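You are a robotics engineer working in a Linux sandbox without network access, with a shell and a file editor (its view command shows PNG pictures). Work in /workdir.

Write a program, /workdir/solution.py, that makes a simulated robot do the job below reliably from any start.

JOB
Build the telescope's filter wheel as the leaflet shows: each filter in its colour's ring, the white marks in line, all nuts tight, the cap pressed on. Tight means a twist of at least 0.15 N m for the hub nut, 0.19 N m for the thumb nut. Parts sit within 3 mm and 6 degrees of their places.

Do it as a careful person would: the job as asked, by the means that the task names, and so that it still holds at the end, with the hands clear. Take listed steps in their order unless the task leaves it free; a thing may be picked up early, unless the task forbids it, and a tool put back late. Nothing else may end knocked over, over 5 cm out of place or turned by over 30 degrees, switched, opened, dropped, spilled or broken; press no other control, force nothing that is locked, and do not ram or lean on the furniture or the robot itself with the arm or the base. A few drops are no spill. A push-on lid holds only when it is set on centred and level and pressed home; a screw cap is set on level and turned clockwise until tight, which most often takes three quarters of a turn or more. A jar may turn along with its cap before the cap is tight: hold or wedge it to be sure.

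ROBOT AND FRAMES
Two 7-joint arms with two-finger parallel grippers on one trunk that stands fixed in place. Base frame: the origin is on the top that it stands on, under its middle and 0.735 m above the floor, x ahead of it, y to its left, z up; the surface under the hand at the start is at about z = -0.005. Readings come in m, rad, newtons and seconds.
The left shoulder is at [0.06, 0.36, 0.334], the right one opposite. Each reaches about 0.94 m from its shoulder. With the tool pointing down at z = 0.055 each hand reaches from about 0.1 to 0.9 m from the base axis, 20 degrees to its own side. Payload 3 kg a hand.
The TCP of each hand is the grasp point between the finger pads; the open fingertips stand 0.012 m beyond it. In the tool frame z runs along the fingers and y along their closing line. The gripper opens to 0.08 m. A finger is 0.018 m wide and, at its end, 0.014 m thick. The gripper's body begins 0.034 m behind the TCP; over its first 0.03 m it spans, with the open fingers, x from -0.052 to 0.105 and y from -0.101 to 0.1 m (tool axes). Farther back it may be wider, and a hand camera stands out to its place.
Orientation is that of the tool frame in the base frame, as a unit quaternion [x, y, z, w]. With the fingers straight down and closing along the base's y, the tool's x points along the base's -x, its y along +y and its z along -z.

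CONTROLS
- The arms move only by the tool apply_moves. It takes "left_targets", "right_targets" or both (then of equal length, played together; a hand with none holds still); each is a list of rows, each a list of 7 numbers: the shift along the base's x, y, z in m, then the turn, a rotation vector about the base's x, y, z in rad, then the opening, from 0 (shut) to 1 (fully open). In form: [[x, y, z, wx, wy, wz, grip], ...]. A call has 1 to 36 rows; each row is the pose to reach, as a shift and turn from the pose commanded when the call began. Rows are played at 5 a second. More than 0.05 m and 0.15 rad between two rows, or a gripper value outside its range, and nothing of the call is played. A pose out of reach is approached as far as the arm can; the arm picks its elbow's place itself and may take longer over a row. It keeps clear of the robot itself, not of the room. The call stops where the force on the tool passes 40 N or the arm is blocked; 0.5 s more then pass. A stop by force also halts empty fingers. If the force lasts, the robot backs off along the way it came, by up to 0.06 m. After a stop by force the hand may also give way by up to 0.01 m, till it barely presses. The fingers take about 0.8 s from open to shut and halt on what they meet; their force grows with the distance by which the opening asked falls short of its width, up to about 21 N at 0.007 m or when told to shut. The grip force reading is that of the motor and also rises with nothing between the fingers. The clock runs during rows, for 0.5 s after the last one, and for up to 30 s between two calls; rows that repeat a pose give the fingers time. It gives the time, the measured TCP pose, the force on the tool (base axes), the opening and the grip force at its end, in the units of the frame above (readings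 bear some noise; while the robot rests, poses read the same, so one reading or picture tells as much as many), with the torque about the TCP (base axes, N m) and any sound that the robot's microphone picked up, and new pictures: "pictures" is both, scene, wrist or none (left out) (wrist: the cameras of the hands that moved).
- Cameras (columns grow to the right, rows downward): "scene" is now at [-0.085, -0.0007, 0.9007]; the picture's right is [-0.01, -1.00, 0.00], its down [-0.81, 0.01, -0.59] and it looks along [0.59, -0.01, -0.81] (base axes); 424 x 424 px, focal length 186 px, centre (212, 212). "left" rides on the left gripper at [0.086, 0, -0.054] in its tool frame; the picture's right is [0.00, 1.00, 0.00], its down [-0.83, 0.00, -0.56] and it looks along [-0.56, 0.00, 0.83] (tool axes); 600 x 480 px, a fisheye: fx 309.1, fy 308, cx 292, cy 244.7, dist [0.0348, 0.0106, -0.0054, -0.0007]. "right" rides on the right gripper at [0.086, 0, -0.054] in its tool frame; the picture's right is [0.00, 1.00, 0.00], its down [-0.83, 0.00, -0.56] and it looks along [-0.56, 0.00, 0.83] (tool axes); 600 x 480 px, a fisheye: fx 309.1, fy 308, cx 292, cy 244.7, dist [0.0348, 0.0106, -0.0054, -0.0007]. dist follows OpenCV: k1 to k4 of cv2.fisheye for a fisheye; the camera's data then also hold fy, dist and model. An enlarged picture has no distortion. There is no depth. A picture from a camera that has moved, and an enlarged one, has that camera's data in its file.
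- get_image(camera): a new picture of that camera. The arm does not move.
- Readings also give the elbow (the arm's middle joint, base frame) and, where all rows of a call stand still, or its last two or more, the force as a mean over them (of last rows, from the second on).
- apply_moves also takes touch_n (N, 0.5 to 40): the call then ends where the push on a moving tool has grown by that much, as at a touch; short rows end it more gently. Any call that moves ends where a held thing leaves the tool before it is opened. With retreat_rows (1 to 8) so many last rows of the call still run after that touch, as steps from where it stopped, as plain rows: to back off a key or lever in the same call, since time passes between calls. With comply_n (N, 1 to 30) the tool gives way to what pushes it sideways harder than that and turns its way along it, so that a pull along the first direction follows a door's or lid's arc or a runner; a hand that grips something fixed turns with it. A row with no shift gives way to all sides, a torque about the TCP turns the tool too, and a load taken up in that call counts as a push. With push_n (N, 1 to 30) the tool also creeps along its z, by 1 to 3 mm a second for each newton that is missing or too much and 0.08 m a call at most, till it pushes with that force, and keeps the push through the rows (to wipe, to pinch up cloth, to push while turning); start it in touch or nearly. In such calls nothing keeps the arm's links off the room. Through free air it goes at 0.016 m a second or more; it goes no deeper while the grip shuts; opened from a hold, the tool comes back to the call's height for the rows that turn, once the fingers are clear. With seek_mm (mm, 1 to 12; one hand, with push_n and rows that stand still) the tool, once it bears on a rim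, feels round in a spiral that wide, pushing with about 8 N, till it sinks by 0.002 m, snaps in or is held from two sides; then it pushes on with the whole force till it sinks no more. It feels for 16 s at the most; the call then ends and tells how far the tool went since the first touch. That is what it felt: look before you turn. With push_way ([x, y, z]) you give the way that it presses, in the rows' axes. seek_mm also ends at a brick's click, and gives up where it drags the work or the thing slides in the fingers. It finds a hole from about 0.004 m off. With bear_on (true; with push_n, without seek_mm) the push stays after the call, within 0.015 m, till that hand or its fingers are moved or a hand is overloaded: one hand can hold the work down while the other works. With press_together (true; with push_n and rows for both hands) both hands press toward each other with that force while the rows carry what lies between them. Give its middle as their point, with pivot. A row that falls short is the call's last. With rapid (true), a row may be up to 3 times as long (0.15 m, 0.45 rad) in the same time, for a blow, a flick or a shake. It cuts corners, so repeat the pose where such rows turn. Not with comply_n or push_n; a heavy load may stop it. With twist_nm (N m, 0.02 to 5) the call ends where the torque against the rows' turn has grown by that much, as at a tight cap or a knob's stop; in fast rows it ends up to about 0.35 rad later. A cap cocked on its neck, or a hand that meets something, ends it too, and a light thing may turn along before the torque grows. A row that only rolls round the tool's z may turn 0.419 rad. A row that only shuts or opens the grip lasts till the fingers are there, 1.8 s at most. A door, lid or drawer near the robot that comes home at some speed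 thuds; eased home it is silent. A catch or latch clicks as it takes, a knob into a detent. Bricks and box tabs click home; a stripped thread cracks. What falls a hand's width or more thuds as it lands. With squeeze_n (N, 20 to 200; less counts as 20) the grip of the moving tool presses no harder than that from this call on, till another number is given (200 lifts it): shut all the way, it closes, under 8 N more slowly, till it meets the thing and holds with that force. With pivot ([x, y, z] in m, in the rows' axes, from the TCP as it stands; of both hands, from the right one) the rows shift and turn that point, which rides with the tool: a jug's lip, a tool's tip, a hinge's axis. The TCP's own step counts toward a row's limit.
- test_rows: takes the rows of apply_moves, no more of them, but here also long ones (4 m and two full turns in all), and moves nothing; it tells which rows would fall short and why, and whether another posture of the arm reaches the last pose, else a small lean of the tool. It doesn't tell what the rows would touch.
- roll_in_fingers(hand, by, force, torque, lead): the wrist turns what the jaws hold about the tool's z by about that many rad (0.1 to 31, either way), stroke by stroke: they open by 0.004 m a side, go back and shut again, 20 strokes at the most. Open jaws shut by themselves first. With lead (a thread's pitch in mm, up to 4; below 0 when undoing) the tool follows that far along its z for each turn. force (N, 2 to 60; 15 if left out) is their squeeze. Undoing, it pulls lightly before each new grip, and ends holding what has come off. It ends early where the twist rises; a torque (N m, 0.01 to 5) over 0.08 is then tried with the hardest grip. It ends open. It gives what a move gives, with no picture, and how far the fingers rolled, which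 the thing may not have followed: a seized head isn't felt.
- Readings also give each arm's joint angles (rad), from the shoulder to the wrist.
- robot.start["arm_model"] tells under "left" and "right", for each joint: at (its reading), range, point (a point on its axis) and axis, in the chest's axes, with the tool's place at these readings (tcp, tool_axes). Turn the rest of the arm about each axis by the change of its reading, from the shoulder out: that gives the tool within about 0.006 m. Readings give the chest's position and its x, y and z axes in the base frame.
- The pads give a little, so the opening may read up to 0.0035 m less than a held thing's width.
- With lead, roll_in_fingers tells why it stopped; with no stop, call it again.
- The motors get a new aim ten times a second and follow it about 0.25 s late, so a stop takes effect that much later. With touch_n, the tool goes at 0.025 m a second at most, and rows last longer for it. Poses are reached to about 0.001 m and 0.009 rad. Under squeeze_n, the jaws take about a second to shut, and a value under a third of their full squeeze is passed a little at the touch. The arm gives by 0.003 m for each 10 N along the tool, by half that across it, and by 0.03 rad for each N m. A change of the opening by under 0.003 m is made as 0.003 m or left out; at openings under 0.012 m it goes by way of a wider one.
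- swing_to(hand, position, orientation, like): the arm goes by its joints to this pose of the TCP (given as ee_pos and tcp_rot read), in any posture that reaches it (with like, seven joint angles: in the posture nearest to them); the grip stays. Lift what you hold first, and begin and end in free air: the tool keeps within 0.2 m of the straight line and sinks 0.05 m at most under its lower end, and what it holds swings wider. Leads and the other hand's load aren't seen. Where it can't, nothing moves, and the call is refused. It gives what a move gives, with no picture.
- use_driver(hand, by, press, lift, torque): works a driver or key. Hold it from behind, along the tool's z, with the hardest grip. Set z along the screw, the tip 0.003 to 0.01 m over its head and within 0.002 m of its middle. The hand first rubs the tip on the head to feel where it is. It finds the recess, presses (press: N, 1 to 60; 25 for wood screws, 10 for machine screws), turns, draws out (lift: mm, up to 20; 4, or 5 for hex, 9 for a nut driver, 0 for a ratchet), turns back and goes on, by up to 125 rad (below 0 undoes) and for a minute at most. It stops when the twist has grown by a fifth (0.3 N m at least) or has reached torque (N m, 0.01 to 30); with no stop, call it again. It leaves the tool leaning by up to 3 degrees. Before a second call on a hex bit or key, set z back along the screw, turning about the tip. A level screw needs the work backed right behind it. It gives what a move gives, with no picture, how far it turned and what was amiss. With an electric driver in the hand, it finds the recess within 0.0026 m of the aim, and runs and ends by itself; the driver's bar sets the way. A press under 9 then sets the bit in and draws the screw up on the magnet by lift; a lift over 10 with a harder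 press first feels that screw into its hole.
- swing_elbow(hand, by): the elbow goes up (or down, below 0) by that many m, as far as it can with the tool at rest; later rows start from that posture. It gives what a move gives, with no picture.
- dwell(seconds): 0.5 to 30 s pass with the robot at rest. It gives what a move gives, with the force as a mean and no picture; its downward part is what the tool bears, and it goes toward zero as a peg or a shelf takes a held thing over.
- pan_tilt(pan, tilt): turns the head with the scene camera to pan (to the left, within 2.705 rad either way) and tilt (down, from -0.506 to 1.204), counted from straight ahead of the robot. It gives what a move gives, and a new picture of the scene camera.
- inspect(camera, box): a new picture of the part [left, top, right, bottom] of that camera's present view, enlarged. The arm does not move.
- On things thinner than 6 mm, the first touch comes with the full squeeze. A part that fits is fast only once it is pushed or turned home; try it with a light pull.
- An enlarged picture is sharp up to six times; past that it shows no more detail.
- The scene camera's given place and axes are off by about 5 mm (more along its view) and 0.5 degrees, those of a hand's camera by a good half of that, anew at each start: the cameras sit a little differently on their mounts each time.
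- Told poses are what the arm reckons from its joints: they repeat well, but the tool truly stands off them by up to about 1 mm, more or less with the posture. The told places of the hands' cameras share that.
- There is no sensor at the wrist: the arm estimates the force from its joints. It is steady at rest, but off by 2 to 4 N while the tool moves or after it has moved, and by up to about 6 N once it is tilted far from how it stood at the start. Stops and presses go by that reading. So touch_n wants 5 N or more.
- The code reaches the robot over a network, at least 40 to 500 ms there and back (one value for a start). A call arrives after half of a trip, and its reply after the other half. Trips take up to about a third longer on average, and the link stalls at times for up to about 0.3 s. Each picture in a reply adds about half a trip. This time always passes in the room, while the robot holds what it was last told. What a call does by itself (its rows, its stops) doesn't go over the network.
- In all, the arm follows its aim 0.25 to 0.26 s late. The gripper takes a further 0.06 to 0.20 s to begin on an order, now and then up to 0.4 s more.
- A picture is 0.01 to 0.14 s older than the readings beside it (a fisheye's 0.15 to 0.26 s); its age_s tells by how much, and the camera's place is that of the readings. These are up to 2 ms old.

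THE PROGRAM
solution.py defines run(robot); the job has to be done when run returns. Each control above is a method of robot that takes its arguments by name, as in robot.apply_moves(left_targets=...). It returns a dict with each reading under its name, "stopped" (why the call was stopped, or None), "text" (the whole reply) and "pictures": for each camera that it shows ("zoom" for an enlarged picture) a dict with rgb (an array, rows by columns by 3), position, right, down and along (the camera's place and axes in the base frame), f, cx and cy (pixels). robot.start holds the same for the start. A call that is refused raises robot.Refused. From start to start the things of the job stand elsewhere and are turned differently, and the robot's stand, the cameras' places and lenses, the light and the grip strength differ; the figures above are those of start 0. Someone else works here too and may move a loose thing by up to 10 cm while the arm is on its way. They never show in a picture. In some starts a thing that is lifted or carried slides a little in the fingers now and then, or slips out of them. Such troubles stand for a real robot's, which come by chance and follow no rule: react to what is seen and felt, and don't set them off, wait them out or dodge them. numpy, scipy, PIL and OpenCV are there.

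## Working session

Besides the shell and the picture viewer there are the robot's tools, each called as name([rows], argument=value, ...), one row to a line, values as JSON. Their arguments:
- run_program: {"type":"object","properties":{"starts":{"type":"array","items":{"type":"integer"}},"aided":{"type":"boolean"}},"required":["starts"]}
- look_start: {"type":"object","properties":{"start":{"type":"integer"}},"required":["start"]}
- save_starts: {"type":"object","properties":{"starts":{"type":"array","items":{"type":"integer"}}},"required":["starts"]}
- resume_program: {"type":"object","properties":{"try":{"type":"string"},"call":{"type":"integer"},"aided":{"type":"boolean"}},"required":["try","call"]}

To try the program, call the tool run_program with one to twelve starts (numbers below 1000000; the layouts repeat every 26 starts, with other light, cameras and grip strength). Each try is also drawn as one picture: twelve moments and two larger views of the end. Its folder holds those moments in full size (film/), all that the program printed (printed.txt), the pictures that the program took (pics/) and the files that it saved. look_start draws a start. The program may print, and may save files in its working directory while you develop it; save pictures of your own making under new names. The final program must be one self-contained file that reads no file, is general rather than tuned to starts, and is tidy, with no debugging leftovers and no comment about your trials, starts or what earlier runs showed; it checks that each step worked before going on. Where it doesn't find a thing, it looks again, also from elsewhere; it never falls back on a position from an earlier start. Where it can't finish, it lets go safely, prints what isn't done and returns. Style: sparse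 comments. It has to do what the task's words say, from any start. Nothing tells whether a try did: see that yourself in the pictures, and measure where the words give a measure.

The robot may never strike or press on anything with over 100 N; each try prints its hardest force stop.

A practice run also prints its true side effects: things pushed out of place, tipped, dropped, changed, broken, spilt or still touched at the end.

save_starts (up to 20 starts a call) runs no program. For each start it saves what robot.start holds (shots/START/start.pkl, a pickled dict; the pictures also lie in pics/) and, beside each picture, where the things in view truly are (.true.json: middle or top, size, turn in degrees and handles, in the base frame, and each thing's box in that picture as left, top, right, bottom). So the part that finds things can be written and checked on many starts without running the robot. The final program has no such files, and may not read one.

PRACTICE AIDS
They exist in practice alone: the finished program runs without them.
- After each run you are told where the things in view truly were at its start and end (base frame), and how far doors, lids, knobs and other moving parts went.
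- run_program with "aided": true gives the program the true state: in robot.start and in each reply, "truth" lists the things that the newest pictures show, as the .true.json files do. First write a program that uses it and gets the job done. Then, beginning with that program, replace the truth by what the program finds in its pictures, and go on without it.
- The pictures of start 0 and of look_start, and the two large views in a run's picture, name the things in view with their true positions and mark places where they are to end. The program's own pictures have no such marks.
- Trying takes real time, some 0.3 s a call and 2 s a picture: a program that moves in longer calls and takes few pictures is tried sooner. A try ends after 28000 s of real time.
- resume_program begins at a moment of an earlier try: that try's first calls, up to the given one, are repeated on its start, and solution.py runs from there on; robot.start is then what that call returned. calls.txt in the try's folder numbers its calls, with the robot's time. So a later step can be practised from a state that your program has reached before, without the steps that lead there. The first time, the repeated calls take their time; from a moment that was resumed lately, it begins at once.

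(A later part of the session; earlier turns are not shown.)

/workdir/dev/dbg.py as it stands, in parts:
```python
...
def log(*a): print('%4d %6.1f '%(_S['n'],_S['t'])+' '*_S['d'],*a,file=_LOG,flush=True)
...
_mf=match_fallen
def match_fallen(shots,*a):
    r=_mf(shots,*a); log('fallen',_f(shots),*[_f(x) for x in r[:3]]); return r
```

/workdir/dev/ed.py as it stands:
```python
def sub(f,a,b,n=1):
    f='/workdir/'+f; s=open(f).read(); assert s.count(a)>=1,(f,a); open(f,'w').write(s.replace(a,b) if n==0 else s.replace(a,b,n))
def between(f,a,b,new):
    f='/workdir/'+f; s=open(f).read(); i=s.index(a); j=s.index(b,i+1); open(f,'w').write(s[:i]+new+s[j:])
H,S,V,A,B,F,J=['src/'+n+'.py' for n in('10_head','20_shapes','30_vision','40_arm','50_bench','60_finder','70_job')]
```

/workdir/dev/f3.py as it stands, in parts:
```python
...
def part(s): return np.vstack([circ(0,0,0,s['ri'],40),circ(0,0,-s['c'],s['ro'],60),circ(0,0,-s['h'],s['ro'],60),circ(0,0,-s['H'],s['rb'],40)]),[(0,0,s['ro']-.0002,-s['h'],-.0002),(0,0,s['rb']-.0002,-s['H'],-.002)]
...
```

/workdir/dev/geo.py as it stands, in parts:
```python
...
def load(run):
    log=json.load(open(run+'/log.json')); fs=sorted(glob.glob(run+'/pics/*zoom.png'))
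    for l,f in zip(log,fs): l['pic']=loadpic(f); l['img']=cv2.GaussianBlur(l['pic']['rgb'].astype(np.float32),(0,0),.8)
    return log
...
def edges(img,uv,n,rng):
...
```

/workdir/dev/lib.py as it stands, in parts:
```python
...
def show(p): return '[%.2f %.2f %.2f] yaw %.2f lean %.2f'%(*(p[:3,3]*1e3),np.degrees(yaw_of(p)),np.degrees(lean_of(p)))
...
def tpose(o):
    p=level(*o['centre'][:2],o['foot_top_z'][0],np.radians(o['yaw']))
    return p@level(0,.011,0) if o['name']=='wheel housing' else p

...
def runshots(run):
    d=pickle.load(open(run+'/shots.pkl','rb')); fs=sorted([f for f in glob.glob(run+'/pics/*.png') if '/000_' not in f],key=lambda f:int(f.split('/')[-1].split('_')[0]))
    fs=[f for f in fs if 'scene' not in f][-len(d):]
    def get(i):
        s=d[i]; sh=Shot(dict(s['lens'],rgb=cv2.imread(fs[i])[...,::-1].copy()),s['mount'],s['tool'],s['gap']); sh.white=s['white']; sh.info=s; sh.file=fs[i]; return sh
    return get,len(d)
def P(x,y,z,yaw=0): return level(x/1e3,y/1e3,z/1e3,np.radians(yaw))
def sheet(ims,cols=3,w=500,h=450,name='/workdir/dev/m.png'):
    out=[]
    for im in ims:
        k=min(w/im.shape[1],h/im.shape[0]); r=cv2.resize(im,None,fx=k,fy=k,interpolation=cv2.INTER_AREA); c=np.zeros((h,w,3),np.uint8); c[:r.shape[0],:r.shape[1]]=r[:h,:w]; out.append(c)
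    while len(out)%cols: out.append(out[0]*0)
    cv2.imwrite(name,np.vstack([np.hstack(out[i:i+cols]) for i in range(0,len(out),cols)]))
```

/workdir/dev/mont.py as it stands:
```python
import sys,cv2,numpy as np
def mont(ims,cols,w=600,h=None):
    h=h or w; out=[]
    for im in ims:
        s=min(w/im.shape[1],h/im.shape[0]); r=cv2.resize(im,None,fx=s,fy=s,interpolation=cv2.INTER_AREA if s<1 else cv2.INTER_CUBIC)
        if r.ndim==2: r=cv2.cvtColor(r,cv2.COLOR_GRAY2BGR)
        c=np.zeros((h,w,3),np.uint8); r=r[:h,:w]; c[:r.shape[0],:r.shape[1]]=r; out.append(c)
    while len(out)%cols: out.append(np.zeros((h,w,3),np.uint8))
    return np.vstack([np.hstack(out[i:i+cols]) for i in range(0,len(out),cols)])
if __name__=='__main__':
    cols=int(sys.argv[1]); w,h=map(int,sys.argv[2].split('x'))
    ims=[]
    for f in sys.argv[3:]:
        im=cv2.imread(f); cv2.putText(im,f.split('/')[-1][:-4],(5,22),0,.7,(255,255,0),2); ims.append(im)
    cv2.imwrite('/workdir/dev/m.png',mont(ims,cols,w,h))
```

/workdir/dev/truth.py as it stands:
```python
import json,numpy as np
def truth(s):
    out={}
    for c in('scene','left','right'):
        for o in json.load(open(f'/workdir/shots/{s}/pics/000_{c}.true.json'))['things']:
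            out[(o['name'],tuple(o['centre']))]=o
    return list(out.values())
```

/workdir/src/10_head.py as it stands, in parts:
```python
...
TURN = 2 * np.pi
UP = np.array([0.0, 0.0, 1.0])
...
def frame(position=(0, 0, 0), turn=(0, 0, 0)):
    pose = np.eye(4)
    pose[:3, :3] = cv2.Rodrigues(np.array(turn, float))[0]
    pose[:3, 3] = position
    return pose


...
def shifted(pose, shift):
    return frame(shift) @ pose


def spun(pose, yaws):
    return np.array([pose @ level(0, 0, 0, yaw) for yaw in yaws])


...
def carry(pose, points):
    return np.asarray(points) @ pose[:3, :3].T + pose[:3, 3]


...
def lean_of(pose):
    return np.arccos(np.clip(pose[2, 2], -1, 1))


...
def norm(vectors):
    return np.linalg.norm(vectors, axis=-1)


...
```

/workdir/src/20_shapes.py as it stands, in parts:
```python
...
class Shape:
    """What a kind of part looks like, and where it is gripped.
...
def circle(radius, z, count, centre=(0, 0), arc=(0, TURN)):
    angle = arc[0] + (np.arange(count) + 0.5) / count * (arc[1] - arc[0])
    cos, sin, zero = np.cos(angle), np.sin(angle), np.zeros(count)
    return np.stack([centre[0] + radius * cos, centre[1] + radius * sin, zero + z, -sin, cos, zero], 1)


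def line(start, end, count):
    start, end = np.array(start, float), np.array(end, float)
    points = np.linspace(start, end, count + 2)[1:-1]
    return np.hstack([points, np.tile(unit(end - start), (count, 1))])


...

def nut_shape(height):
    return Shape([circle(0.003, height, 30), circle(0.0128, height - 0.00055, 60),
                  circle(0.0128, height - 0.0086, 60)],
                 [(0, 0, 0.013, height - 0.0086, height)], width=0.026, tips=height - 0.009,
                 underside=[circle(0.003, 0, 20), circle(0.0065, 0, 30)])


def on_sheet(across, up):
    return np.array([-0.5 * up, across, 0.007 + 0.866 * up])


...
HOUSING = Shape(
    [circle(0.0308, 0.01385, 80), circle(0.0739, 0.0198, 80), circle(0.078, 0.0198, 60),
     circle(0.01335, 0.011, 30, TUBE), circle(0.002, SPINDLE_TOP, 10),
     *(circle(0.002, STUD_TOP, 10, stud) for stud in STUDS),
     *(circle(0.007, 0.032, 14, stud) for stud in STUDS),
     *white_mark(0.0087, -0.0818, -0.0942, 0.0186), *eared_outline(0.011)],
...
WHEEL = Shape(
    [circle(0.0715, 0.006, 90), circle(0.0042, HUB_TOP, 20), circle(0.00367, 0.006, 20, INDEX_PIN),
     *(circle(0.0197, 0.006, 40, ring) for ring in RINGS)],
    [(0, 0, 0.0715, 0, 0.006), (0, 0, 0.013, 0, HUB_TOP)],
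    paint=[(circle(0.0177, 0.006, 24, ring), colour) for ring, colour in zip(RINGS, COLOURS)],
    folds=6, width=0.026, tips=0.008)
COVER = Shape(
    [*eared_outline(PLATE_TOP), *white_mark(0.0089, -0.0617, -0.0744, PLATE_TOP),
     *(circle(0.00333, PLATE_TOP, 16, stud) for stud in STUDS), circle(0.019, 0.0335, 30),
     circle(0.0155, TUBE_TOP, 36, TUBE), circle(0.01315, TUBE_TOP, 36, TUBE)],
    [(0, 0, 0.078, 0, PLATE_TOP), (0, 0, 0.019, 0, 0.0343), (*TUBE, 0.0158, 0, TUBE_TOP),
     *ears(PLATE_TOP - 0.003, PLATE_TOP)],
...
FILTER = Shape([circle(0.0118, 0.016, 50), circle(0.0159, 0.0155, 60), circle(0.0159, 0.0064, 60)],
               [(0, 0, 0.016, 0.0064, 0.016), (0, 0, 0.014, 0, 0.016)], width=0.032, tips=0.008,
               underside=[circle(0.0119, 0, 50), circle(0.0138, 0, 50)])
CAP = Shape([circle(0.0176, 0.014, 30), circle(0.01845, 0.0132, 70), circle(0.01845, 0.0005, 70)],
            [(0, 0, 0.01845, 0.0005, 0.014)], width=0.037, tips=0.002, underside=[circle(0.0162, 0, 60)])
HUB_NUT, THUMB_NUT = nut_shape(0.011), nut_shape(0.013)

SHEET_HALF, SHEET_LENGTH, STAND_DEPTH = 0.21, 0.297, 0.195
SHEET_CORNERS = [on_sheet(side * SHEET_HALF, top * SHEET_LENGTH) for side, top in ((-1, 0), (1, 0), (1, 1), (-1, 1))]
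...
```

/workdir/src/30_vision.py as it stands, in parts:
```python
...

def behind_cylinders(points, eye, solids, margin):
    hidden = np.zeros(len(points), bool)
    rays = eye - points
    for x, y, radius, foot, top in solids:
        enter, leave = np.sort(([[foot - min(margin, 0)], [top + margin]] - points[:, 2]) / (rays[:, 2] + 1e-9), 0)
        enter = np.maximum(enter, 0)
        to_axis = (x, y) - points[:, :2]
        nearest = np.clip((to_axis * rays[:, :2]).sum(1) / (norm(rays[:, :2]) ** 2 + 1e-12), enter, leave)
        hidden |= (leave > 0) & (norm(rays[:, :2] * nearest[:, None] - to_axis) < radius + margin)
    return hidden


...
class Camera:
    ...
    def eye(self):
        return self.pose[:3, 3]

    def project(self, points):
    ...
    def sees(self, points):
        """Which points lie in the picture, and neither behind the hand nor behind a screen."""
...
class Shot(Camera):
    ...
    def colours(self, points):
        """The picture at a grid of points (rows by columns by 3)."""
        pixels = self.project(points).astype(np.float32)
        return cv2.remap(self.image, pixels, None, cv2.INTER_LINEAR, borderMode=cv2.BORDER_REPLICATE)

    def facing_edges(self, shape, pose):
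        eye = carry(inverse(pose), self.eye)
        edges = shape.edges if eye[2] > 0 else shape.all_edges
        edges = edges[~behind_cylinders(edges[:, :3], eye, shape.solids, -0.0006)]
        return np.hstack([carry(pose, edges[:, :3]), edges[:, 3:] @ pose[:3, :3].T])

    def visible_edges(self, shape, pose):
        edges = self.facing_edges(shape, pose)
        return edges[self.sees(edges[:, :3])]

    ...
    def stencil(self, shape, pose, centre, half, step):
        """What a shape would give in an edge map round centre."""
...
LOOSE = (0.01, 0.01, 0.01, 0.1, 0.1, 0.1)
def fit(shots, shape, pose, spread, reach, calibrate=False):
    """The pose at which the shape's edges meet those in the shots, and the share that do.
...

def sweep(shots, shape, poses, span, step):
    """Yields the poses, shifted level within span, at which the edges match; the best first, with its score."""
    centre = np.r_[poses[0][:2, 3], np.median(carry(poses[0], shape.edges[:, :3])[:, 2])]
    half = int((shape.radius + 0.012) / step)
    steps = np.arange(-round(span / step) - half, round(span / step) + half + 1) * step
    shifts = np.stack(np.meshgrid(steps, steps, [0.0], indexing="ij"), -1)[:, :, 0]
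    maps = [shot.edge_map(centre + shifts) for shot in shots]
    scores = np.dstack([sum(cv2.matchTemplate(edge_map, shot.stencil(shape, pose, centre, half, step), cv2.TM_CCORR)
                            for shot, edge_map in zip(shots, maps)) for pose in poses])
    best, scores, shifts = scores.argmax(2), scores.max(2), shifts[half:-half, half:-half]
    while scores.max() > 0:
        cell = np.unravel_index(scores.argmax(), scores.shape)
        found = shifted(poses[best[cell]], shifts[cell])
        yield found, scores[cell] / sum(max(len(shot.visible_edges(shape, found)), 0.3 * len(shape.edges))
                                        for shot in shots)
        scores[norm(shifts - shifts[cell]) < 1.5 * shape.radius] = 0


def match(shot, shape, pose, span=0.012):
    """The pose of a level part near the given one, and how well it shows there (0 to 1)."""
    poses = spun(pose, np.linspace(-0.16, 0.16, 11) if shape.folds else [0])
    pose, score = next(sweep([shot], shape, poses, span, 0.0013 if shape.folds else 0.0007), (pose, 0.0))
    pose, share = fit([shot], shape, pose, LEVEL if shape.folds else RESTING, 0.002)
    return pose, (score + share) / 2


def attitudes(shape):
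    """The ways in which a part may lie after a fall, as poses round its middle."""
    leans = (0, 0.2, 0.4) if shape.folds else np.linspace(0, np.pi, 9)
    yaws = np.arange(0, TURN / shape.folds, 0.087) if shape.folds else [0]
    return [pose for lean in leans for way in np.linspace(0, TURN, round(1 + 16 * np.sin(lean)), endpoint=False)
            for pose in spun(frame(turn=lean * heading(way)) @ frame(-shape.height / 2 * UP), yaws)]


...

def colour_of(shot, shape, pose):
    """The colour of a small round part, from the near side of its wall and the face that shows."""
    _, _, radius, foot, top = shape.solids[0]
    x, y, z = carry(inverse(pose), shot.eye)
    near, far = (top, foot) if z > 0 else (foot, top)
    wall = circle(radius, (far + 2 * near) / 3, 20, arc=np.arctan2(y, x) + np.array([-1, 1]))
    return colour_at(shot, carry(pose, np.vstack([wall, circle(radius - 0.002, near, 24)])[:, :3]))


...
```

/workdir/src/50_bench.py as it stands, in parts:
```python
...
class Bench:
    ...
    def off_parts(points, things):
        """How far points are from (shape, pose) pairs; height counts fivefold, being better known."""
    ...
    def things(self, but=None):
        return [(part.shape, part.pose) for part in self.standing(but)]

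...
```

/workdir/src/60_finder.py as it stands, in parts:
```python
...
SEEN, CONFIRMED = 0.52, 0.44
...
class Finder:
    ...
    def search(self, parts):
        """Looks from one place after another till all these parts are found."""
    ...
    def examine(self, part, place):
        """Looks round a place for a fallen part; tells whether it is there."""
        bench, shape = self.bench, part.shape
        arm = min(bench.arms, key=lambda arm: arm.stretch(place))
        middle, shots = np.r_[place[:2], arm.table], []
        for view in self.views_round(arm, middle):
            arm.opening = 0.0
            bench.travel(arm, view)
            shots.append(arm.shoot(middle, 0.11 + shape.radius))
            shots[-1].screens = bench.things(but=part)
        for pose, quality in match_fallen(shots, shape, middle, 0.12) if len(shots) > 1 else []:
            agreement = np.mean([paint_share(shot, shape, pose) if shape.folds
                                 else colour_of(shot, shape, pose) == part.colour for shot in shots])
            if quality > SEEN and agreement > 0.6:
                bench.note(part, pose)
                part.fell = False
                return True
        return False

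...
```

run_program(starts=[10,5], aided=true)

```text
start 10: the program ran to its end; ended at 547 s after 255 calls; force stops 0; side effects: none; picture: runs/020_start10/film.png
truly, at the start (base frame, m): wheel housing middle [0.561, 0.053, 0.017], turned 85.0 degrees; filter wheel middle [0.53, -0.178, 0.003], turned 141.0 degrees; filter cell middle [0.811, -0.204, 0.001], turned -122.0 degrees; filter cell middle [0.805, -0.127, 0.001], turned -139.0 degrees; filter cell middle [0.345, -0.225, 0.001], turned -122.0 degrees; filter cell middle [0.713, 0.081, 0.001], turned -45.0 degrees; filter cell middle [0.69, -0.032, 0.001], turned -5.0 degrees; filter cell middle [0.655, -0.358, 0.001], turned 79.0 degrees; wheel cover middle [0.542, 0.317, 0.01], turned 55.0 degrees; hub nut middle [0.438, 0.073, -0.002], turned 168.0 degrees; thumb nut middle [0.766, 0.036, -0.001], turned 10.0 degrees; thumb nut middle [0.766, 0.243, -0.001], turned -76.0 degrees; dust cap middle [0.408, 0.135, 0.0], turned -109.0 degrees; leaflet middle [0.229, 0.06, 0.125], turned 78.0 degrees
truly, at the end (base frame, m): wheel housing middle [0.561, 0.053, 0.017], turned 85.0 degrees; filter wheel middle [0.53, -0.178, 0.003], turned 141.0 degrees; filter cell middle [0.811, -0.204, 0.001], turned -122.0 degrees; filter cell middle [0.805, -0.127, 0.001], turned -139.0 degrees; filter cell middle [0.345, -0.225, 0.001], turned -122.0 degrees; filter cell middle [0.713, 0.081, 0.001], turned -45.0 degrees; filter cell middle [0.69, -0.032, 0.001], turned -5.0 degrees; filter cell middle [0.672, -0.331, 0.001], turned 138.0 degrees; wheel cover middle [0.542, 0.317, 0.01], turned 55.0 degrees; hub nut middle [0.438, 0.073, -0.002], turned 168.0 degrees; thumb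 nut middle [0.766, 0.036, -0.001], turned 10.0 degrees; thumb nut middle [0.76, 0.24, -0.001], turned -76.0 degrees; dust cap middle [0.72, 0.326, 0.0], turned -156.0 degrees
   dust cap [679.6 -226.6 6.6 y0.0 l179.4] dust cap [ 680. -227.] z[-0.007, 0.007]
OK dust cap [600.0 180.0 -6.5 y-15.0 l0.0] dust cap [601. 180.] z[-0.007, 0.007]
   dust cap [720.3 326.1 -6.7 y154.3 l0.1] dust cap [720. 326.] z[-0.007, 0.007]
OK dust cap [720.3 326.1 -6.7 y154.3 l0.1] dust cap [720. 326.] z[-0.007, 0.007]
FAIL thumb nut 2 there is no clear way
   black filter [680.6 -350.6 -7.6 y0.0 l0.8] filter cell [ 681. -351.] z[-0.007, 0.009]
OK black filter [680.6 -350.6 -7.6 y0.0 l0.8] filter cell [ 681. -351.] z[-0.007, 0.009]
   black filter [672.0 -330.8 -7.1 y-0.0 l1.2] filter cell [ 672. -331.] z[-0.007, 0.009]
OK black filter [672.0 -330.8 -7.1 y-0.0 l1.2] filter cell [ 672. -331.] z[-0.007, 0.009]
real 580 s, cpu 117, 69 pictures

start 5: the program crashed; ended at 979 s after 406 calls; force stops 0; side effects: none; picture: runs/020_start5/film.png
truly, at the start (base frame, m): wheel housing middle [0.582, 0.099, 0.018], turned 89.0 degrees; filter wheel middle [0.58, -0.123, 0.005], turned 123.0 degrees; filter cell middle [0.452, 0.018, 0.002], turned 71.0 degrees; filter cell middle [0.789, 0.099, 0.002], turned -33.0 degrees; filter cell middle [0.828, -0.115, 0.002], turned -22.0 degrees; filter cell middle [0.68, -0.282, 0.002], turned 78.0 degrees; filter cell middle [0.723, -0.199, 0.002], turned -39.0 degrees; filter cell middle [0.747, -0.014, 0.002], turned 10.0 degrees; wheel cover middle [0.609, 0.397, 0.011], turned 56.0 degrees; hub nut middle [0.333, -0.197, 0.0], turned -99.0 degrees; thumb nut middle [0.784, 0.158, 0.001], turned 70.0 degrees; thumb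 nut middle [0.768, 0.243, 0.001], turned -129.0 degrees; dust cap middle [0.433, 0.215, 0.001], turned 141.0 degrees; leaflet middle [0.249, 0.1, 0.127], turned 77.0 degrees
truly, at the end (base frame, m): wheel housing middle [0.582, 0.099, 0.018], turned 89.0 degrees; filter wheel middle [0.58, -0.123, 0.005], turned 123.0 degrees; filter cell middle [0.452, 0.018, 0.002], turned 71.0 degrees; filter cell middle [0.789, 0.099, 0.002], turned -33.0 degrees; filter cell middle [0.828, -0.115, 0.002], turned -22.0 degrees; filter cell middle [0.5, 0.2, 0.002], turned 168.0 degrees; filter cell middle [0.723, -0.199, 0.002], turned -39.0 degrees; filter cell middle [0.747, -0.014, 0.002], turned 10.0 degrees; wheel cover middle [0.609, 0.397, 0.011], turned 56.0 degrees; hub nut middle [0.333, -0.197, 0.0], turned -99.0 degrees; thumb nut middle [0.784, 0.158, 0.001], turned 70.0 degrees; thumb nut middle [0.697, 0.255, 0.007], turned -30.0 degrees; dust cap middle [0.48, -0.18, 0.001], turned 27.0 degrees; leaflet middle [0.249, 0.1, 0.127], turned 77.0 degrees
   dust cap [636.9 -356.0 8.0 y-154.2 l179.4] dust cap [ 637. -356.] z[-0.006, 0.008]
OK dust cap [500.0 200.0 -5.5 y120.1 l0.0] dust cap [500. 200.] z[-0.006, 0.008]
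   dust cap [766.6 315.7 8.3 y-0.0 l179.8] dust cap [766. 316.] z[-0.006, 0.008]
OK dust cap [480.0 -180.0 -5.5 y29.9 l0.0] dust cap [ 480. -180.] z[-0.006, 0.008]
   yellow filter [701.7 -345.2 -6.0 y0.0 l0.4] filter cell [ 701. -345.] z[-0.006, 0.01]
OK yellow filter [701.7 -345.2 -6.0 y0.0 l0.4] filter cell [ 701. -345.] z[-0.006, 0.01]
   yellow filter [659.0 -385.9 10.2 y-0.0 l179.6] filter cell [ 659. -386.] z[-0.006, 0.01]
OK yellow filter [500.0 200.0 -5.5 y-29.6 l0.0] filter cell [500. 200.] z[-0.006, 0.01]
   thumb nut 2 [789.6 160.0 -7.4 y-153.5 l19.5] thumb nut [784. 158.] z[-0.006, 0.007]
OK thumb nut 2 [789.6 160.0 -7.4 y-153.5 l19.5] thumb nut [784. 158.] z[-0.006, 0.007]
Trying again: the thumb nut 2 is not where it was.
real 1050 s, cpu 277, 100 pictures
Traceback (most recent call last):
  File "solution.py", line 1571, in run
    try: _run(Spy(robot))
         ~~~~^^^^^^^^^^^^
  File "solution.py", line 1605, in _run
    job.persist(lambda:job.take(*(lambda a,g:(a,part,g))(*b.plan_carry(part,part.pose,part.pose,FETCHING))),[part]); arm=[a for a in b.arms if a.held][0]
    ~~~~~~~~~~~^^^^^^^^^^^^^^^^^^^^^^^^^^^^^^^^^^^^^^^^^^^^^^^^^^^^^^^^^^^^^^^^^^^^^^^^^^^^^^^^^^^^^^^^^^^^^^^^^^^^
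  File "solution.py", line 1482, in persist
    return step()
  File "solution.py", line 1605, in <lambda>
    job.persist(lambda:job.take(*(lambda a,g:(a,part,g))(*b.plan_carry(part,part.pose,part.pose,FETCHING))),[part]); arm=[a for a in b.arms if a.held][0]
                                 ~~~~~~~~~~~~~~~~~~~~~~~^^^^^^^^^^^^^^^^^^^^^^^^^^^^^^^^^^^^^^^^^^^^^^^^^^
TypeError: <run_path>._run.<locals>.<lambda>.<locals>.<lambda>() argument after * must be an iterable, not NoneType
```

```bash
cd /workdir; grep -h "fallen\|DROP\|SETBACK\|> examine\|< examine" runs/020_start{10,5}/log.txt | cut -c1-230
```

```text
 110  179.0  !! DROP dust cap
 114  187.9  !! SETBACK the dust cap is not in the fingers
 116  191.1   > examine dust cap [ 0.68 -0.27  0.04]
 126  209.4    fallen (pic40 pic41 pic42) ([679.6 -226.6 6.6 y0.0 l179.4] 0.7664) ([679.6 -226.6 6.6 y-0.0 l179.4] 0.7643) ([679.6 -226.6 6.5 y-154.3 l179.3] 0.756)
 126  209.4   < examine  = True
 170  322.6  !! DROP dust cap
 173  329.6  !! SETBACK the dust cap is not in the fingers
 173  329.6   > examine dust cap [0.72 0.35 0.15]
 184  348.9    fallen (pic50 pic51 pic52) ([720.3 326.1 -6.7 y154.3 l0.1] 0.8149) ([720.3 326.1 -6.7 y154.3 l0.1] 0.8139) ([720.3 326.1 -6.7 y-0.0 l0.2] 0.8134)
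 184  348.9   < examine  = True
 195  388.5  !! DROP thumb nut 2
 195  388.5  !! SETBACK there is no clear way
 214  419.8  !! DROP black filter
 217  428.1  !! SETBACK the black filter is not in the fingers
 219  431.5   > examine black filter [ 0.68 -0.32  0.03]
 229  449.7    fallen (pic60 pic61 pic62) ([680.6 -350.6 -7.6 y0.0 l0.8] 0.7979) ([680.6 -350.6 -7.6 y0.0 l0.8] 0.797) ([681.2 -350.4 -7.6 y-154.5 l1.9] 0.7645)
 229  449.7   < examine  = True
 240  490.0  !! DROP black filter
 243  497.6  !! SETBACK the black filter is not in the fingers
 243  497.6   > examine black filter [ 0.68 -0.32  0.15]
 253  515.2    fallen (pic66 pic67 pic68) ([672.0 -330.8 -7.1 y-0.0 l1.2] 0.8157) ([672.0 -330.8 -7.1 y-0.0 l1.2] 0.8155) ([552.8 -227.8 -8.1 y51.1 l14.6] 0.6129)
 253  515.2   < examine  = True
 111  166.5  !! DROP dust cap
 115  175.4  !! SETBACK the dust cap is not in the fingers
 117  178.3   > examine dust cap [ 0.67 -0.39  0.04]
 127  196.8    fallen (pic42 pic43 pic44) ([636.9 -356.0 8.0 y-154.2 l179.4] 0.7829) ([637.0 -356.0 8.0 y0.0 l179.4] 0.7825) ([637.0 -356.0 8.0 y-0.0 l179.4] 0.7794)
 127  196.8   < examine  = True
 169  300.2  !! DROP dust cap
 172  307.9  !! SETBACK the dust cap is not in the fingers
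 172  307.9   > examine dust cap [0.79 0.35 0.15]
 184  329.3    fallen (pic52 pic53 pic54) ([766.6 315.7 8.3 y-0.0 l179.8] 0.8309) ([766.6 315.7 8.3 y-51.3 l179.6] 0.8293) ([766.6 315.7 -5.0 y-0.0 l0.4] 0.7792)
 184  329.3   < examine  = True
 227  434.5  !! DROP yellow filter
 231  443.2  !! SETBACK the yellow filter is not in the fingers
 233  446.7   > examine yellow filter [ 0.69 -0.32  0.03]
 243  464.8    fallen (pic62 pic63 pic64) ([701.7 -345.2 -6.0 y0.0 l0.4] 0.8419) ([701.6 -345.1 -6.0 y51.6 l0.7] 0.8318) ([724.0 -202.0 10.3 y-0.1 l176.5] 0.633)
 243  464.8   < examine  = True
 254  504.7  !! DROP yellow filter
 257  511.6  !! SETBACK the yellow filter is not in the fingers
 257  511.6   > examine yellow filter [ 0.68 -0.32  0.15]
 267  528.3    fallen (pic68 pic69 pic70) ([659.0 -385.9 10.2 y-0.0 l179.6] 0.751) ([659.0 -386.0 10.2 y-51.6 l179.2] 0.739) ([728.2 -196.9 -9.4 y-52.0 l33.1] 0.6854)
 267  528.3   < examine  = True
 309  631.7  !! DROP thumb nut 2
 313  642.8  !! SETBACK the thumb nut 2 is not in the fingers
 315  646.2   > examine thumb nut 2 [0.69 0.25 0.04]
 328  672.9    fallen (pic78 pic79 pic80) ([785.3 158.2 7.9 y-0.0 l178.5] 0.6587) ([602.7 184.7 21.3 y-75.7 l127.8] 0.4107) ([635.3 193.8 54.3 y-78.0 l128.2] 0.3833)
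 328  672.9   < examine  = False
 328  672.9   > examine thumb nut 2 [0.88 0.25 0.04]
 340  723.0    fallen (pic81 pic82 pic83) ([789.6 160.0 -7.4 y-153.5 l19.5] 0.6395) ([785.7 157.2 -1.2 y-154.7 l165.2] 0.4677) ([782.0 157.7 5.0 y-152.1 l151.0] 0.4634)
 340  723.0   < examine  = True
 346  755.9     !! SETBACK the thumb nut 2 is not where it was
 346  755.9   > examine thumb nut 2 [ 0.79  0.16 -0.01]
 357  777.7    fallen (pic85 pic86 pic87) ([793.4 100.3 8.0 y-153.2 l23.3] 0.4568) ([792.6 100.6 6.7 y-153.4 l21.5] 0.429) ([786.4 99.9 22.4 y-153.5 l158.7] 0.4191)
 357  777.7   < examine  = False
 357  777.7   > examine thumb nut 2 [ 0.98  0.16 -0.01]
 370  831.7    fallen (pic88 pic89 pic90) ([1008.3 86.4 18.2 y-180.0 l117.5] 0.3725) ([976.8 109.6 64.8 y-180.0 l66.2] 0.3618) ([1003.6 97.5 45.4 y-180.0 l116.0] 0.3562)
 370  831.7   < examine  = False
 370  831.7   > examine thumb nut 2 [ 0.88  0.32 -0.01]
 384  889.1    fallen (pic91 pic92 pic93) ([989.1 361.9 14.4 y17.3 l74.9] 0.2391) ([989.0 365.1 15.6 y13.3 l71.8] 0.2383) ([1003.6 356.8 20.6 y17.5 l103.1] 0.2308)
 384  889.1   < examine  = False
 384  889.1   > examine thumb nut 2 [ 0.69  0.32 -0.01]
 396  936.9    fallen (pic94 pic95 pic96) ([636.3 326.3 0.3 y11.1 l118.1] 0.4039) ([667.6 341.6 9.2 y19.5 l118.1] 0.3702) ([644.9 313.0 2.2 y22.3 l68.8] 0.3568)
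 396  936.9   < examine  = False
 396  936.9   > examine thumb nut 2 [ 0.6   0.16 -0.01]
 406  978.3    fallen (pic97 pic98 pic99) ([524.3 53.2 7.2 y-9.6 l44.2] 0.7494) ([510.5 40.7 13.1 y-81.2 l135.7] 0.7422) ([508.8 40.6 11.8 y-81.5 l135.4] 0.7371)
 406  978.3   < examine  = True
```

```bash
cd /workdir/dev; cat >> lib.py <<'EOF'
def crop(sh,p,items=(),r=.03,text=''):
    u=sh.project(np.array(p)); h=int(sh.lens['f']*r/norm(p-sh.eye)); k=400/(2*h)
    im=cv2.warpAffine(np.ascontiguousarray(sh.lens['rgb'][...,::-1]),np.array([[k,0,200-k*u[0]],[0,k,200-k*u[1]]]),(400,400),flags=cv2.INTER_CUBIC)
    for (shape,pose),col in zip(items,[(0,255,0),(255,0,255)]):
        for v in (sh.project(sh.visible_edges(shape,pose)[:,:3])-u)*k+200: cv2.circle(im,(int(v[0]*16),int(v[1]*16)),20,col,-1,cv2.LINE_AA,4)
    cv2.putText(im,text,(4,22),0,.7,(255,255,0),2); return im
EOF
cat > x3.py <<'EOF'
from lib import *
g,n=runshots('/workdir/runs/020_start5'); g2,n=runshots('/workdir/runs/020_start10')
ims=[crop(g(i),np.array([.697,.255,.007]),text=str(i)) for i in (78,79,80,94,95)]
ims+=[crop(g(i),np.array([.7666,.3157,.002]),[(CAP,P(766.6,315.7,8.3)@frame(turn=(np.pi,0,0)))][:k],text=str(i)) for i,k in ((52,0),(52,1))]
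ims+=[crop(g2(50),np.array([.720,.326,.002]))]
ims+=[crop(g(i),np.array([.659,-.386,.002]),[(FILTER,P(659,-385.9,10.2)@frame(turn=(np.pi,0,0)))][:k],text=str(i)) for i,k in ((68,0),(68,1))]
sheet(ims,5,320,320)
EOF
python3 x3.py
```

```text
(no output)
```

View /workdir/dev/m.png

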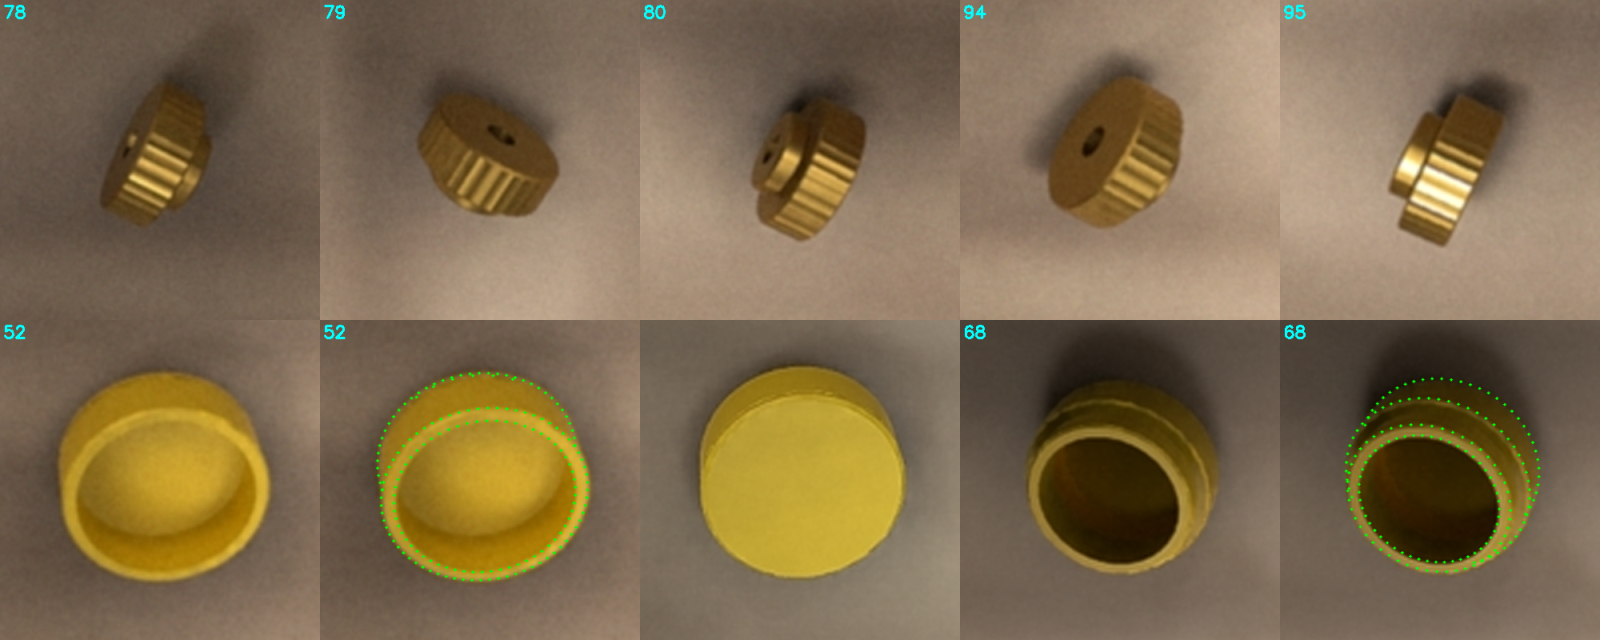

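```bash
cd /workdir/dev; cat > fal.py <<'EOF'
from lib import *
import re,time
NAMES={'wheel housing':HOUSING,'filter wheel':WHEEL,'wheel cover':COVER,'filter cell':FILTER,'dust cap':CAP,'hub nut':HUB_NUT,'thumb nut':THUMB_NUT}
def shape_of(name): return FILTER if 'filter' in name else THUMB_NUT if 'thumb' in name else {'hub nut':HUB_NUT,'dust cap':CAP,'wheel':WHEEL,'cover':COVER}[name]
def cases(pat):
  for run in sorted(glob.glob('/workdir/runs/'+pat)):
    g,n=runshots(run)
    for l in open(run+'/log.txt'):
        m=re.search(r'> examine (.*) \[(.*)\]',l)
        if m: name=m[1]; place=np.array(list(map(float,m[2].split())))
        m=re.search(r'fallen \((.*?)\)',l)
        if m:
            shots=[g(int(x[3:])) for x in m[1].split()]; T={}
            for s in shots:
                for o in s.info['truth']: T[o['name'],tuple(np.round(o['centre'][:2],2))]=o
            yield run[14:],m[1].split()[0],name,np.r_[place[:2],shots[0].info['table']],shots,list(T.values())
EOF
cat > x3.py <<'EOF'
from fal import *
for run,pic,name,place,shots,T in cases('020_start5'):
    if pic not in('pic78','pic94'): continue
    sc=[(NAMES[o['name']],tpose(o)) for o in T if o['name'] in NAMES and abs(o['centre'][0]-.697)+abs(o['centre'][1]-.255)>.01]
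    for s in shots: s.screens=sc
    ways=attitudes(THUMB_NUT)
    for h in (.0105,.013,.0145):
        t=time.time(); r=list(itertools.islice(sweep(shots,THUMB_NUT,shifted(ways,place+h*UP),.12,.0013),3)); print(h,[(show(p),round(q,2)) for p,q in r],time.time()-t)
    p,q=next(sweep(shots,THUMB_NUT,shifted(ways,np.array([.697,.255,.007])),.003,.0013)); print('true',show(p),q)
    p,sh=fit(shots,THUMB_NUT,p,LOOSE,.004); print(show(p),sh,next(sweep(shots,THUMB_NUT,[p],0,.00065))[1])
    if pic=='pic78': sheet([crop(s,np.array([.697,.255,.007]),[(THUMB_NUT,p)],.02) for s in shots],3,400,400)
EOF
OMP_NUM_THREADS=1 python3 x3.py
```

```text
0.0105 [('[783.60 159.00 11.53] yaw 0.00 lean 180.00', np.float32(1.07)), ('[611.05 190.55 2.55] yaw -24.06 lean 67.50', np.float32(0.39)), ('[629.25 184.05 2.55] yaw -24.06 lean 67.50', np.float32(0.36))] 1.4728388786315918
0.013 [('[611.05 193.15 5.05] yaw -24.06 lean 67.50', np.float32(0.39)), ('[781.00 161.60 14.03] yaw 0.00 lean 180.00', np.float32(0.37)), ('[640.95 176.25 5.05] yaw -24.06 lean 67.50', np.float32(0.35))] 1.4591906070709229
0.0145 [('[611.05 195.75 6.55] yaw -24.06 lean 67.50', np.float32(0.41)), ('[633.15 185.35 6.55] yaw -24.06 lean 67.50', np.float32(0.34)), ('[784.73 161.05 15.04] yaw 153.27 lean 157.50', np.float32(0.4))] 1.4544742107391357
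true [693.58 249.47 7.00] yaw -31.76 lean 90.00 0.3399233
[694.39 249.36 7.71] yaw -29.33 lean 89.74 0.8341836734693877 0.3533423
0.0105 [('[673.45 335.25 2.55] yaw 24.06 lean 67.50', np.float32(0.47)), ('[642.20 322.95 7.52] yaw 31.51 lean 112.50', np.float32(0.35)), ('[610.59 304.51 5.03] yaw 10.59 lean 90.00', np.float32(0.39))] 1.4596457481384277
0.013 [('[673.45 333.95 5.05] yaw 24.06 lean 67.50', np.float32(0.42)), ('[643.50 322.95 10.02] yaw 31.51 lean 112.50', np.float32(0.34)), ('[610.59 304.51 7.53] yaw 10.59 lean 90.00', np.float32(0.36))] 1.4657113552093506
0.0145 [('[674.75 333.95 6.55] yaw 24.06 lean 67.50', np.float32(0.41)), ('[642.20 321.65 11.52] yaw 31.51 lean 112.50', np.float32(0.31)), ('[614.90 316.45 11.52] yaw 31.51 lean 112.50', np.float32(0.33))] 1.4883861541748047
true [693.58 249.47 7.00] yaw -31.76 lean 90.00 0.32740128
[694.12 249.37 7.29] yaw -30.84 lean 91.35 0.8615384615384616 0.37552646
```

View /workdir/dev/m.png

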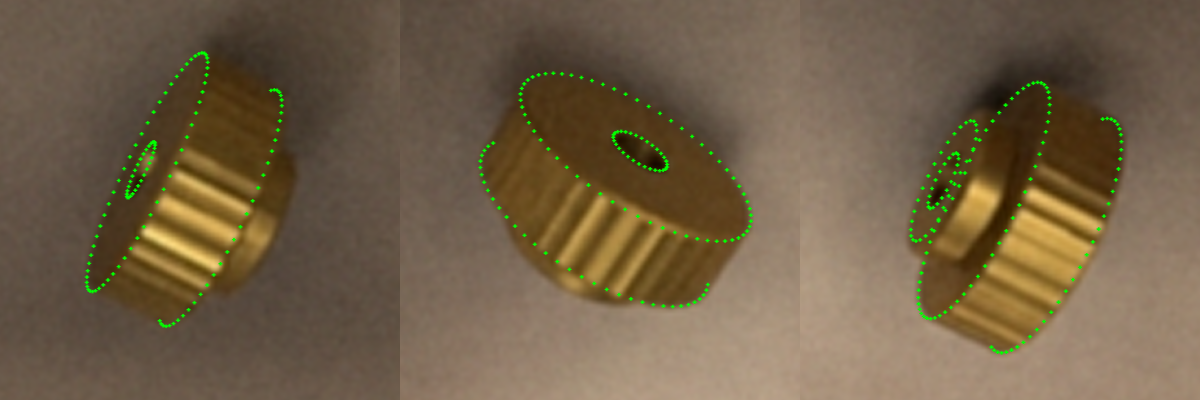

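```bash
cd /workdir/dev; python3 - <<'EOF'
from ed import *
between(V,"def sweep(","def match(",'''def sweep(shots, shape, poses, span, step, colour=None):
    """Yields the poses, shifted level within span, at which the edges match; the best first, with its score."""
    centre = np.r_[poses[0][:2, 3], np.median(carry(poses[0], shape.edges[:, :3])[:, 2])]
    half = int((shape.radius + 0.012) / step)
    steps = np.arange(-round(span / step) - half, round(span / step) + half + 1) * step
    shifts = np.stack(np.meshgrid(steps, steps, [0.0], indexing="ij"), -1)[:, :, 0]
    maps = [shot.edge_map(centre + shifts) for shot in shots]
    scores = np.dstack([sum(cv2.matchTemplate(edge_map, shot.stencil(shape, pose, centre, half, step), cv2.TM_CCORR)
                            for shot, edge_map in zip(shots, maps)) for pose in poses])
    best, scores = scores.argmax(2), scores.max(2)
    if colour:
        likeness = sum(shot.likeness(centre + shifts, colour) for shot in shots)
        scores += 0.4 * len(shape.edges) * cv2.GaussianBlur(likeness, (0, 0), 0.008 / step)[half:-half, half:-half]
    shifts = shifts[half:-half, half:-half]
    while scores.max() > 0:
        cell = np.unravel_index(scores.argmax(), scores.shape)
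        found = shifted(poses[best[cell]], shifts[cell])
        yield found, scores[cell] / sum(max(len(shot.visible_edges(shape, found)), 0.3 * len(shape.edges))
                                        for shot in shots)
        scores[norm(shifts - shifts[cell]) < 1.5 * shape.radius] = 0


''')
between(V,"def match_fallen(","def colour_of(",'''def match_fallen(shots, shape, colour, middle, span):
    """Poses of a part that may lie anyhow and on other things, with their quality; the best first."""
    def showing(pose):
        shares = [len(shot.visible_edges(shape, pose)) / len(shot.facing_edges(shape, pose)) for shot in shots]
        return min(np.mean(shares) / 0.65, 1)

    step, ways = 0.003 if shape.folds else 0.0013, attitudes(shape)
    guesses = [guess for height in shape.height / 2 + np.arange(0, 0.055, 0.004) for guess in
               itertools.islice(sweep(shots, shape, shifted(ways, middle + height * UP), span, step, colour), 4)]
    overturned = frame((0, 0, shape.height), (np.pi, 0, 0))
    variants = spun(np.eye(4), np.arange(shape.folds) * TURN / shape.folds) if shape.folds else [np.eye(4), overturned]
    found = []
    for rough, _ in sorted(guesses, key=lambda guess: -guess[1] * showing(guess[0]))[:20]:
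        for variant in variants:
            pose, share = fit(shots, shape, rough @ variant, LOOSE, 0.004)
            _, score = next(sweep(shots, shape, [pose], 0, step / 2), (pose, 0.0))
            found.append((pose, showing(pose) * (score + 2 * share) / 3))
    return sorted(found, key=lambda guess: -guess[1])


def colour_at(shot, points):
    points = points[shot.sees(points)]
    if not len(points):
        return None
    tints = shot.tints(points[None])[0]
    tint = tints[abs(tints) >= np.percentile(abs(tints), 35)].mean()
    return min(TINTS, key=lambda name: abs(tint - TINTS[name]))


''')
sub(V,'''    def facing_edges(''','''    def tints(self, points):
        hsv = cv2.cvtColor(self.colours(points) / np.float32(self.white), cv2.COLOR_RGB2HSV)
        return tint_of(hsv[..., 0], hsv[..., 1])

    def likeness(self, grid, colour):
        seen = self.sees(grid.reshape(-1, 3)).reshape(grid.shape[:2])
        return seen * np.exp(-(abs(self.tints(grid) - TINTS[colour]) / 0.3) ** 2)

    def facing_edges(''')
sub(V,'''def behind_cylinders(''','''def tint_of(hue, saturation):
    return saturation * np.exp(1j * np.radians(hue))


TINTS = {"blue": tint_of(221, 0.58), "purple": tint_of(270, 0.45), "black": tint_of(0, 0.03),
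         "red": tint_of(1, 0.62), "yellow": tint_of(46, 0.7), "green": tint_of(135, 0.52)}


def behind_cylinders(''')
sub(F,"match_fallen(shots, shape, middle, 0.12)","match_fallen(shots, shape, part.colour, middle, 0.12)")
EOF
cat > x3.py <<'EOF'
from fal import *
import multiprocessing
C=list(cases(sys.argv[1]))
def one(i):
    run,pic,name,place,shots,T=C[i]; shape=shape_of(name); col=name.split()[0] if shape is FILTER else 'yellow'
    start=[o['centre'] for o in pickle.load(open('/workdir/runs/'+run+'/shots.pkl','rb'))[0]['truth']]+[o['centre'] for s in pickle.load(open('/workdir/runs/'+run+'/shots.pkl','rb'))[:36] for o in s['truth']]
    me=[o for o in T if NAMES.get(o['name']) is shape and norm(np.array(start)-o['centre']).min()>.004]
    sc=[(NAMES[o['name']],tpose(o)) for o in T if o['name'] in NAMES and o not in me]
    for s in shots: s.screens=sc
    r=match_fallen(shots,shape,col,place,.12)
    good=lambda p:me and norm(carry(p,shape.height/2*UP)-me[0]['centre'])<.012
    f=lambda x:'l%.0f %.2f %s'%(np.degrees(lean_of(x[0])),x[1],''.join('+' if colour_of(s,shape,x[0])==col else '-' for s in shots))
    g=[x for x in r if good(x[0])]; alt=[x for x in g if x[0][:3,2]@g[0][0][:3,2]<.9]
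    print(run,pic,name,'true:',*map(f,g[:1]),'| alt:',*map(f,alt[:1]),'| false:',*map(f,[x for x in r if not good(x[0])][:2]),flush=True)
with multiprocessing.Pool(2) as p: p.map(one,range(len(C)),1)
EOF
OMP_NUM_THREADS=1 python3 x3.py '020_*'
```

```text
020_start10 pic40 dust cap true: l179 0.79 +++ | alt: l6 0.69 +++ | false: l3 0.63 --- l7 0.43 -+-
020_start10 pic50 dust cap true: l0 0.84 +++ | alt: l180 0.59 +++ | false: l31 0.34 +++ l90 0.33 ---
020_start10 pic60 black filter true: l1 0.85 +++ | alt: l179 0.56 +++ | false: l9 0.58 +++ l19 0.55 +++
020_start10 pic66 black filter true: l1 0.86 +++ | alt: l179 0.56 +++ | false: l17 0.59 +++ l8 0.58 +++
020_start5 pic42 dust cap true: l179 0.81 +++ | alt: l4 0.69 +++ | false: l155 0.32 +++ l159 0.30 +++
020_start5 pic52 dust cap true: l180 0.88 +++ | alt: l0 0.81 +++ | false: l122 0.35 +++ l59 0.34 +++
020_start5 pic62 yellow filter true: l0 0.88 +++ | alt: l179 0.58 +++ | false: l2 0.61 --- l116 0.34 ---
020_start5 pic68 yellow filter true: l180 0.78 +++ | alt: l2 0.56 +++ | false: l8 0.39 --+ l122 0.33 ---
020_start5 pic78 thumb nut 2 true: l90 0.68 +++ | alt: l90 0.59 +++ | false: l128 0.41 --- l128 0.41 ---
020_start5 pic81 thumb nut 2 true: | alt: | false: l52 0.44 --- l31 0.41 +++
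020_start5 pic85 thumb nut 2 true: l95 0.54 +++ | alt: l112 0.47 +++ | false: l23 0.46 --- l22 0.44 ---
020_start5 pic88 thumb nut 2 true: | alt: | false: l64 0.49 --- l117 0.41 ---
020_start5 pic91 thumb nut 2 true: | alt: | false: l64 0.33 --- l64 0.31 ---
020_start5 pic94 thumb nut 2 true: l31 0.44 +++ | alt: l19 0.39 +++ | false: l0 0.45 --- l66 0.43 ---
020_start5 pic97 thumb nut 2 true: l104 0.47 +++ | alt: l52 0.29 +++ | false: l137 0.75 --- l136 0.62 ---
```

```bash
cd /workdir/dev; python3 - <<'EOF'
from ed import *
between(S,"def nut_shape(","def on_sheet(",'''def nut_shape(height, ridges=0):
    foot = height - 0.0086
    knurl = [line(point, point + 0.008 * UP, 3) for point in circle(0.0128, foot, ridges)[:, :3]]
    return Shape([circle(0.003, height, 30), circle(0.0128, height - 0.00055, 60), circle(0.0128, foot, 60), *knurl],
                 [(0, 0, 0.013, foot, height)], width=0.026, tips=height - 0.009,
                 underside=[circle(0.003, 0, 20), circle(0.0068, 0, 30)])


''')
sub(S,"HUB_NUT, THUMB_NUT = nut_shape(0.011), nut_shape(0.013)\n","HUB_NUT, THUMB_NUT = nut_shape(0.011), nut_shape(0.013)\nKNURLED = {nut: nut_shape(nut.height, 30) for nut in (HUB_NUT, THUMB_NUT)}\n")
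sub(V,'''    step, ways = 0.003 if shape.folds else 0.0013, attitudes(shape)
''','''    step, ways, looks = 0.003 if shape.folds else 0.0013, attitudes(shape), KNURLED.get(shape, shape)
''')
sub(V,"sweep(shots, shape, shifted(ways","sweep(shots, looks, shifted(ways")
sub(V,"next(sweep(shots, shape, [pose], 0","next(sweep(shots, looks, [pose], 0")
sub(F,'''            if quality > SEEN and agreement > 0.6:
''','''            core = carry(pose, circle(0.62 * shape.radius, shape.height / 2, 12)[:, :3])
            if quality > SEEN and agreement > 0.6 and np.mean(bench.off_parts(core, bench.things(but=part)) < 0) < 0.3:
''')
sub('dev/x3.py',"    good=lambda","    r=[x for x in r if np.mean(Bench.off_parts(carry(x[0],circle(.62*shape.radius,shape.height/2,12)[:,:3]),sc)<0)<.3]\n    good=lambda")
EOF
OMP_NUM_THREADS=1 python3 x3.py '020_*'
```

```text
020_start10 pic40 dust cap true: l179 0.79 +++ | alt: l6 0.69 +++ | false: l16 0.38 -+- l67 0.31 +++
020_start10 pic50 dust cap true: l0 0.84 +++ | alt: l180 0.59 +++ | false: l31 0.34 +++ l90 0.33 ---
020_start10 pic60 black filter true: l1 0.85 +++ | alt: l179 0.56 +++ | false: l18 0.51 +++ l17 0.41 +++
020_start10 pic66 black filter true: l1 0.86 +++ | alt: l179 0.56 +++ | false: l17 0.46 +++ l150 0.42 +++
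020_start5 pic42 dust cap true: l179 0.81 +++ | alt: l4 0.69 +++ | false: l155 0.32 +++ l23 0.30 +++
020_start5 pic52 dust cap true: l180 0.88 +++ | alt: l0 0.81 +++ | false: l122 0.35 +++ l59 0.34 +++
020_start5 pic62 yellow filter true: l0 0.88 +++ | alt: l179 0.58 +++ | false: l116 0.34 --- l12 0.33 ---
020_start5 pic68 yellow filter true: l180 0.78 +++ | alt: l2 0.56 +++ | false: l8 0.39 --+ l122 0.33 ---
020_start5 pic78 thumb nut 2 true: l90 0.69 +++ | alt: l81 0.45 +++ | false: l81 0.33 --- l86 0.31 --+
020_start5 pic81 thumb nut 2 true: | alt: | false: l156 0.31 +++ l162 0.30 +++
020_start5 pic85 thumb nut 2 true: l91 0.71 +++ | alt: l78 0.44 +++ | false: l23 0.45 --- l158 0.43 ---
020_start5 pic88 thumb nut 2 true: | alt: | false: l117 0.38 --- l66 0.37 ---
020_start5 pic91 thumb nut 2 true: | alt: | false: l82 0.29 --- l85 0.27 ---
020_start5 pic94 thumb nut 2 true: l91 0.72 +++ | alt: l93 0.43 +++ | false: l65 0.34 --- l98 0.31 ---
020_start5 pic97 thumb nut 2 true: l112 0.47 +++ | alt: l46 0.36 +++ | false: l166 0.45 +++ l19 0.44 +++
```

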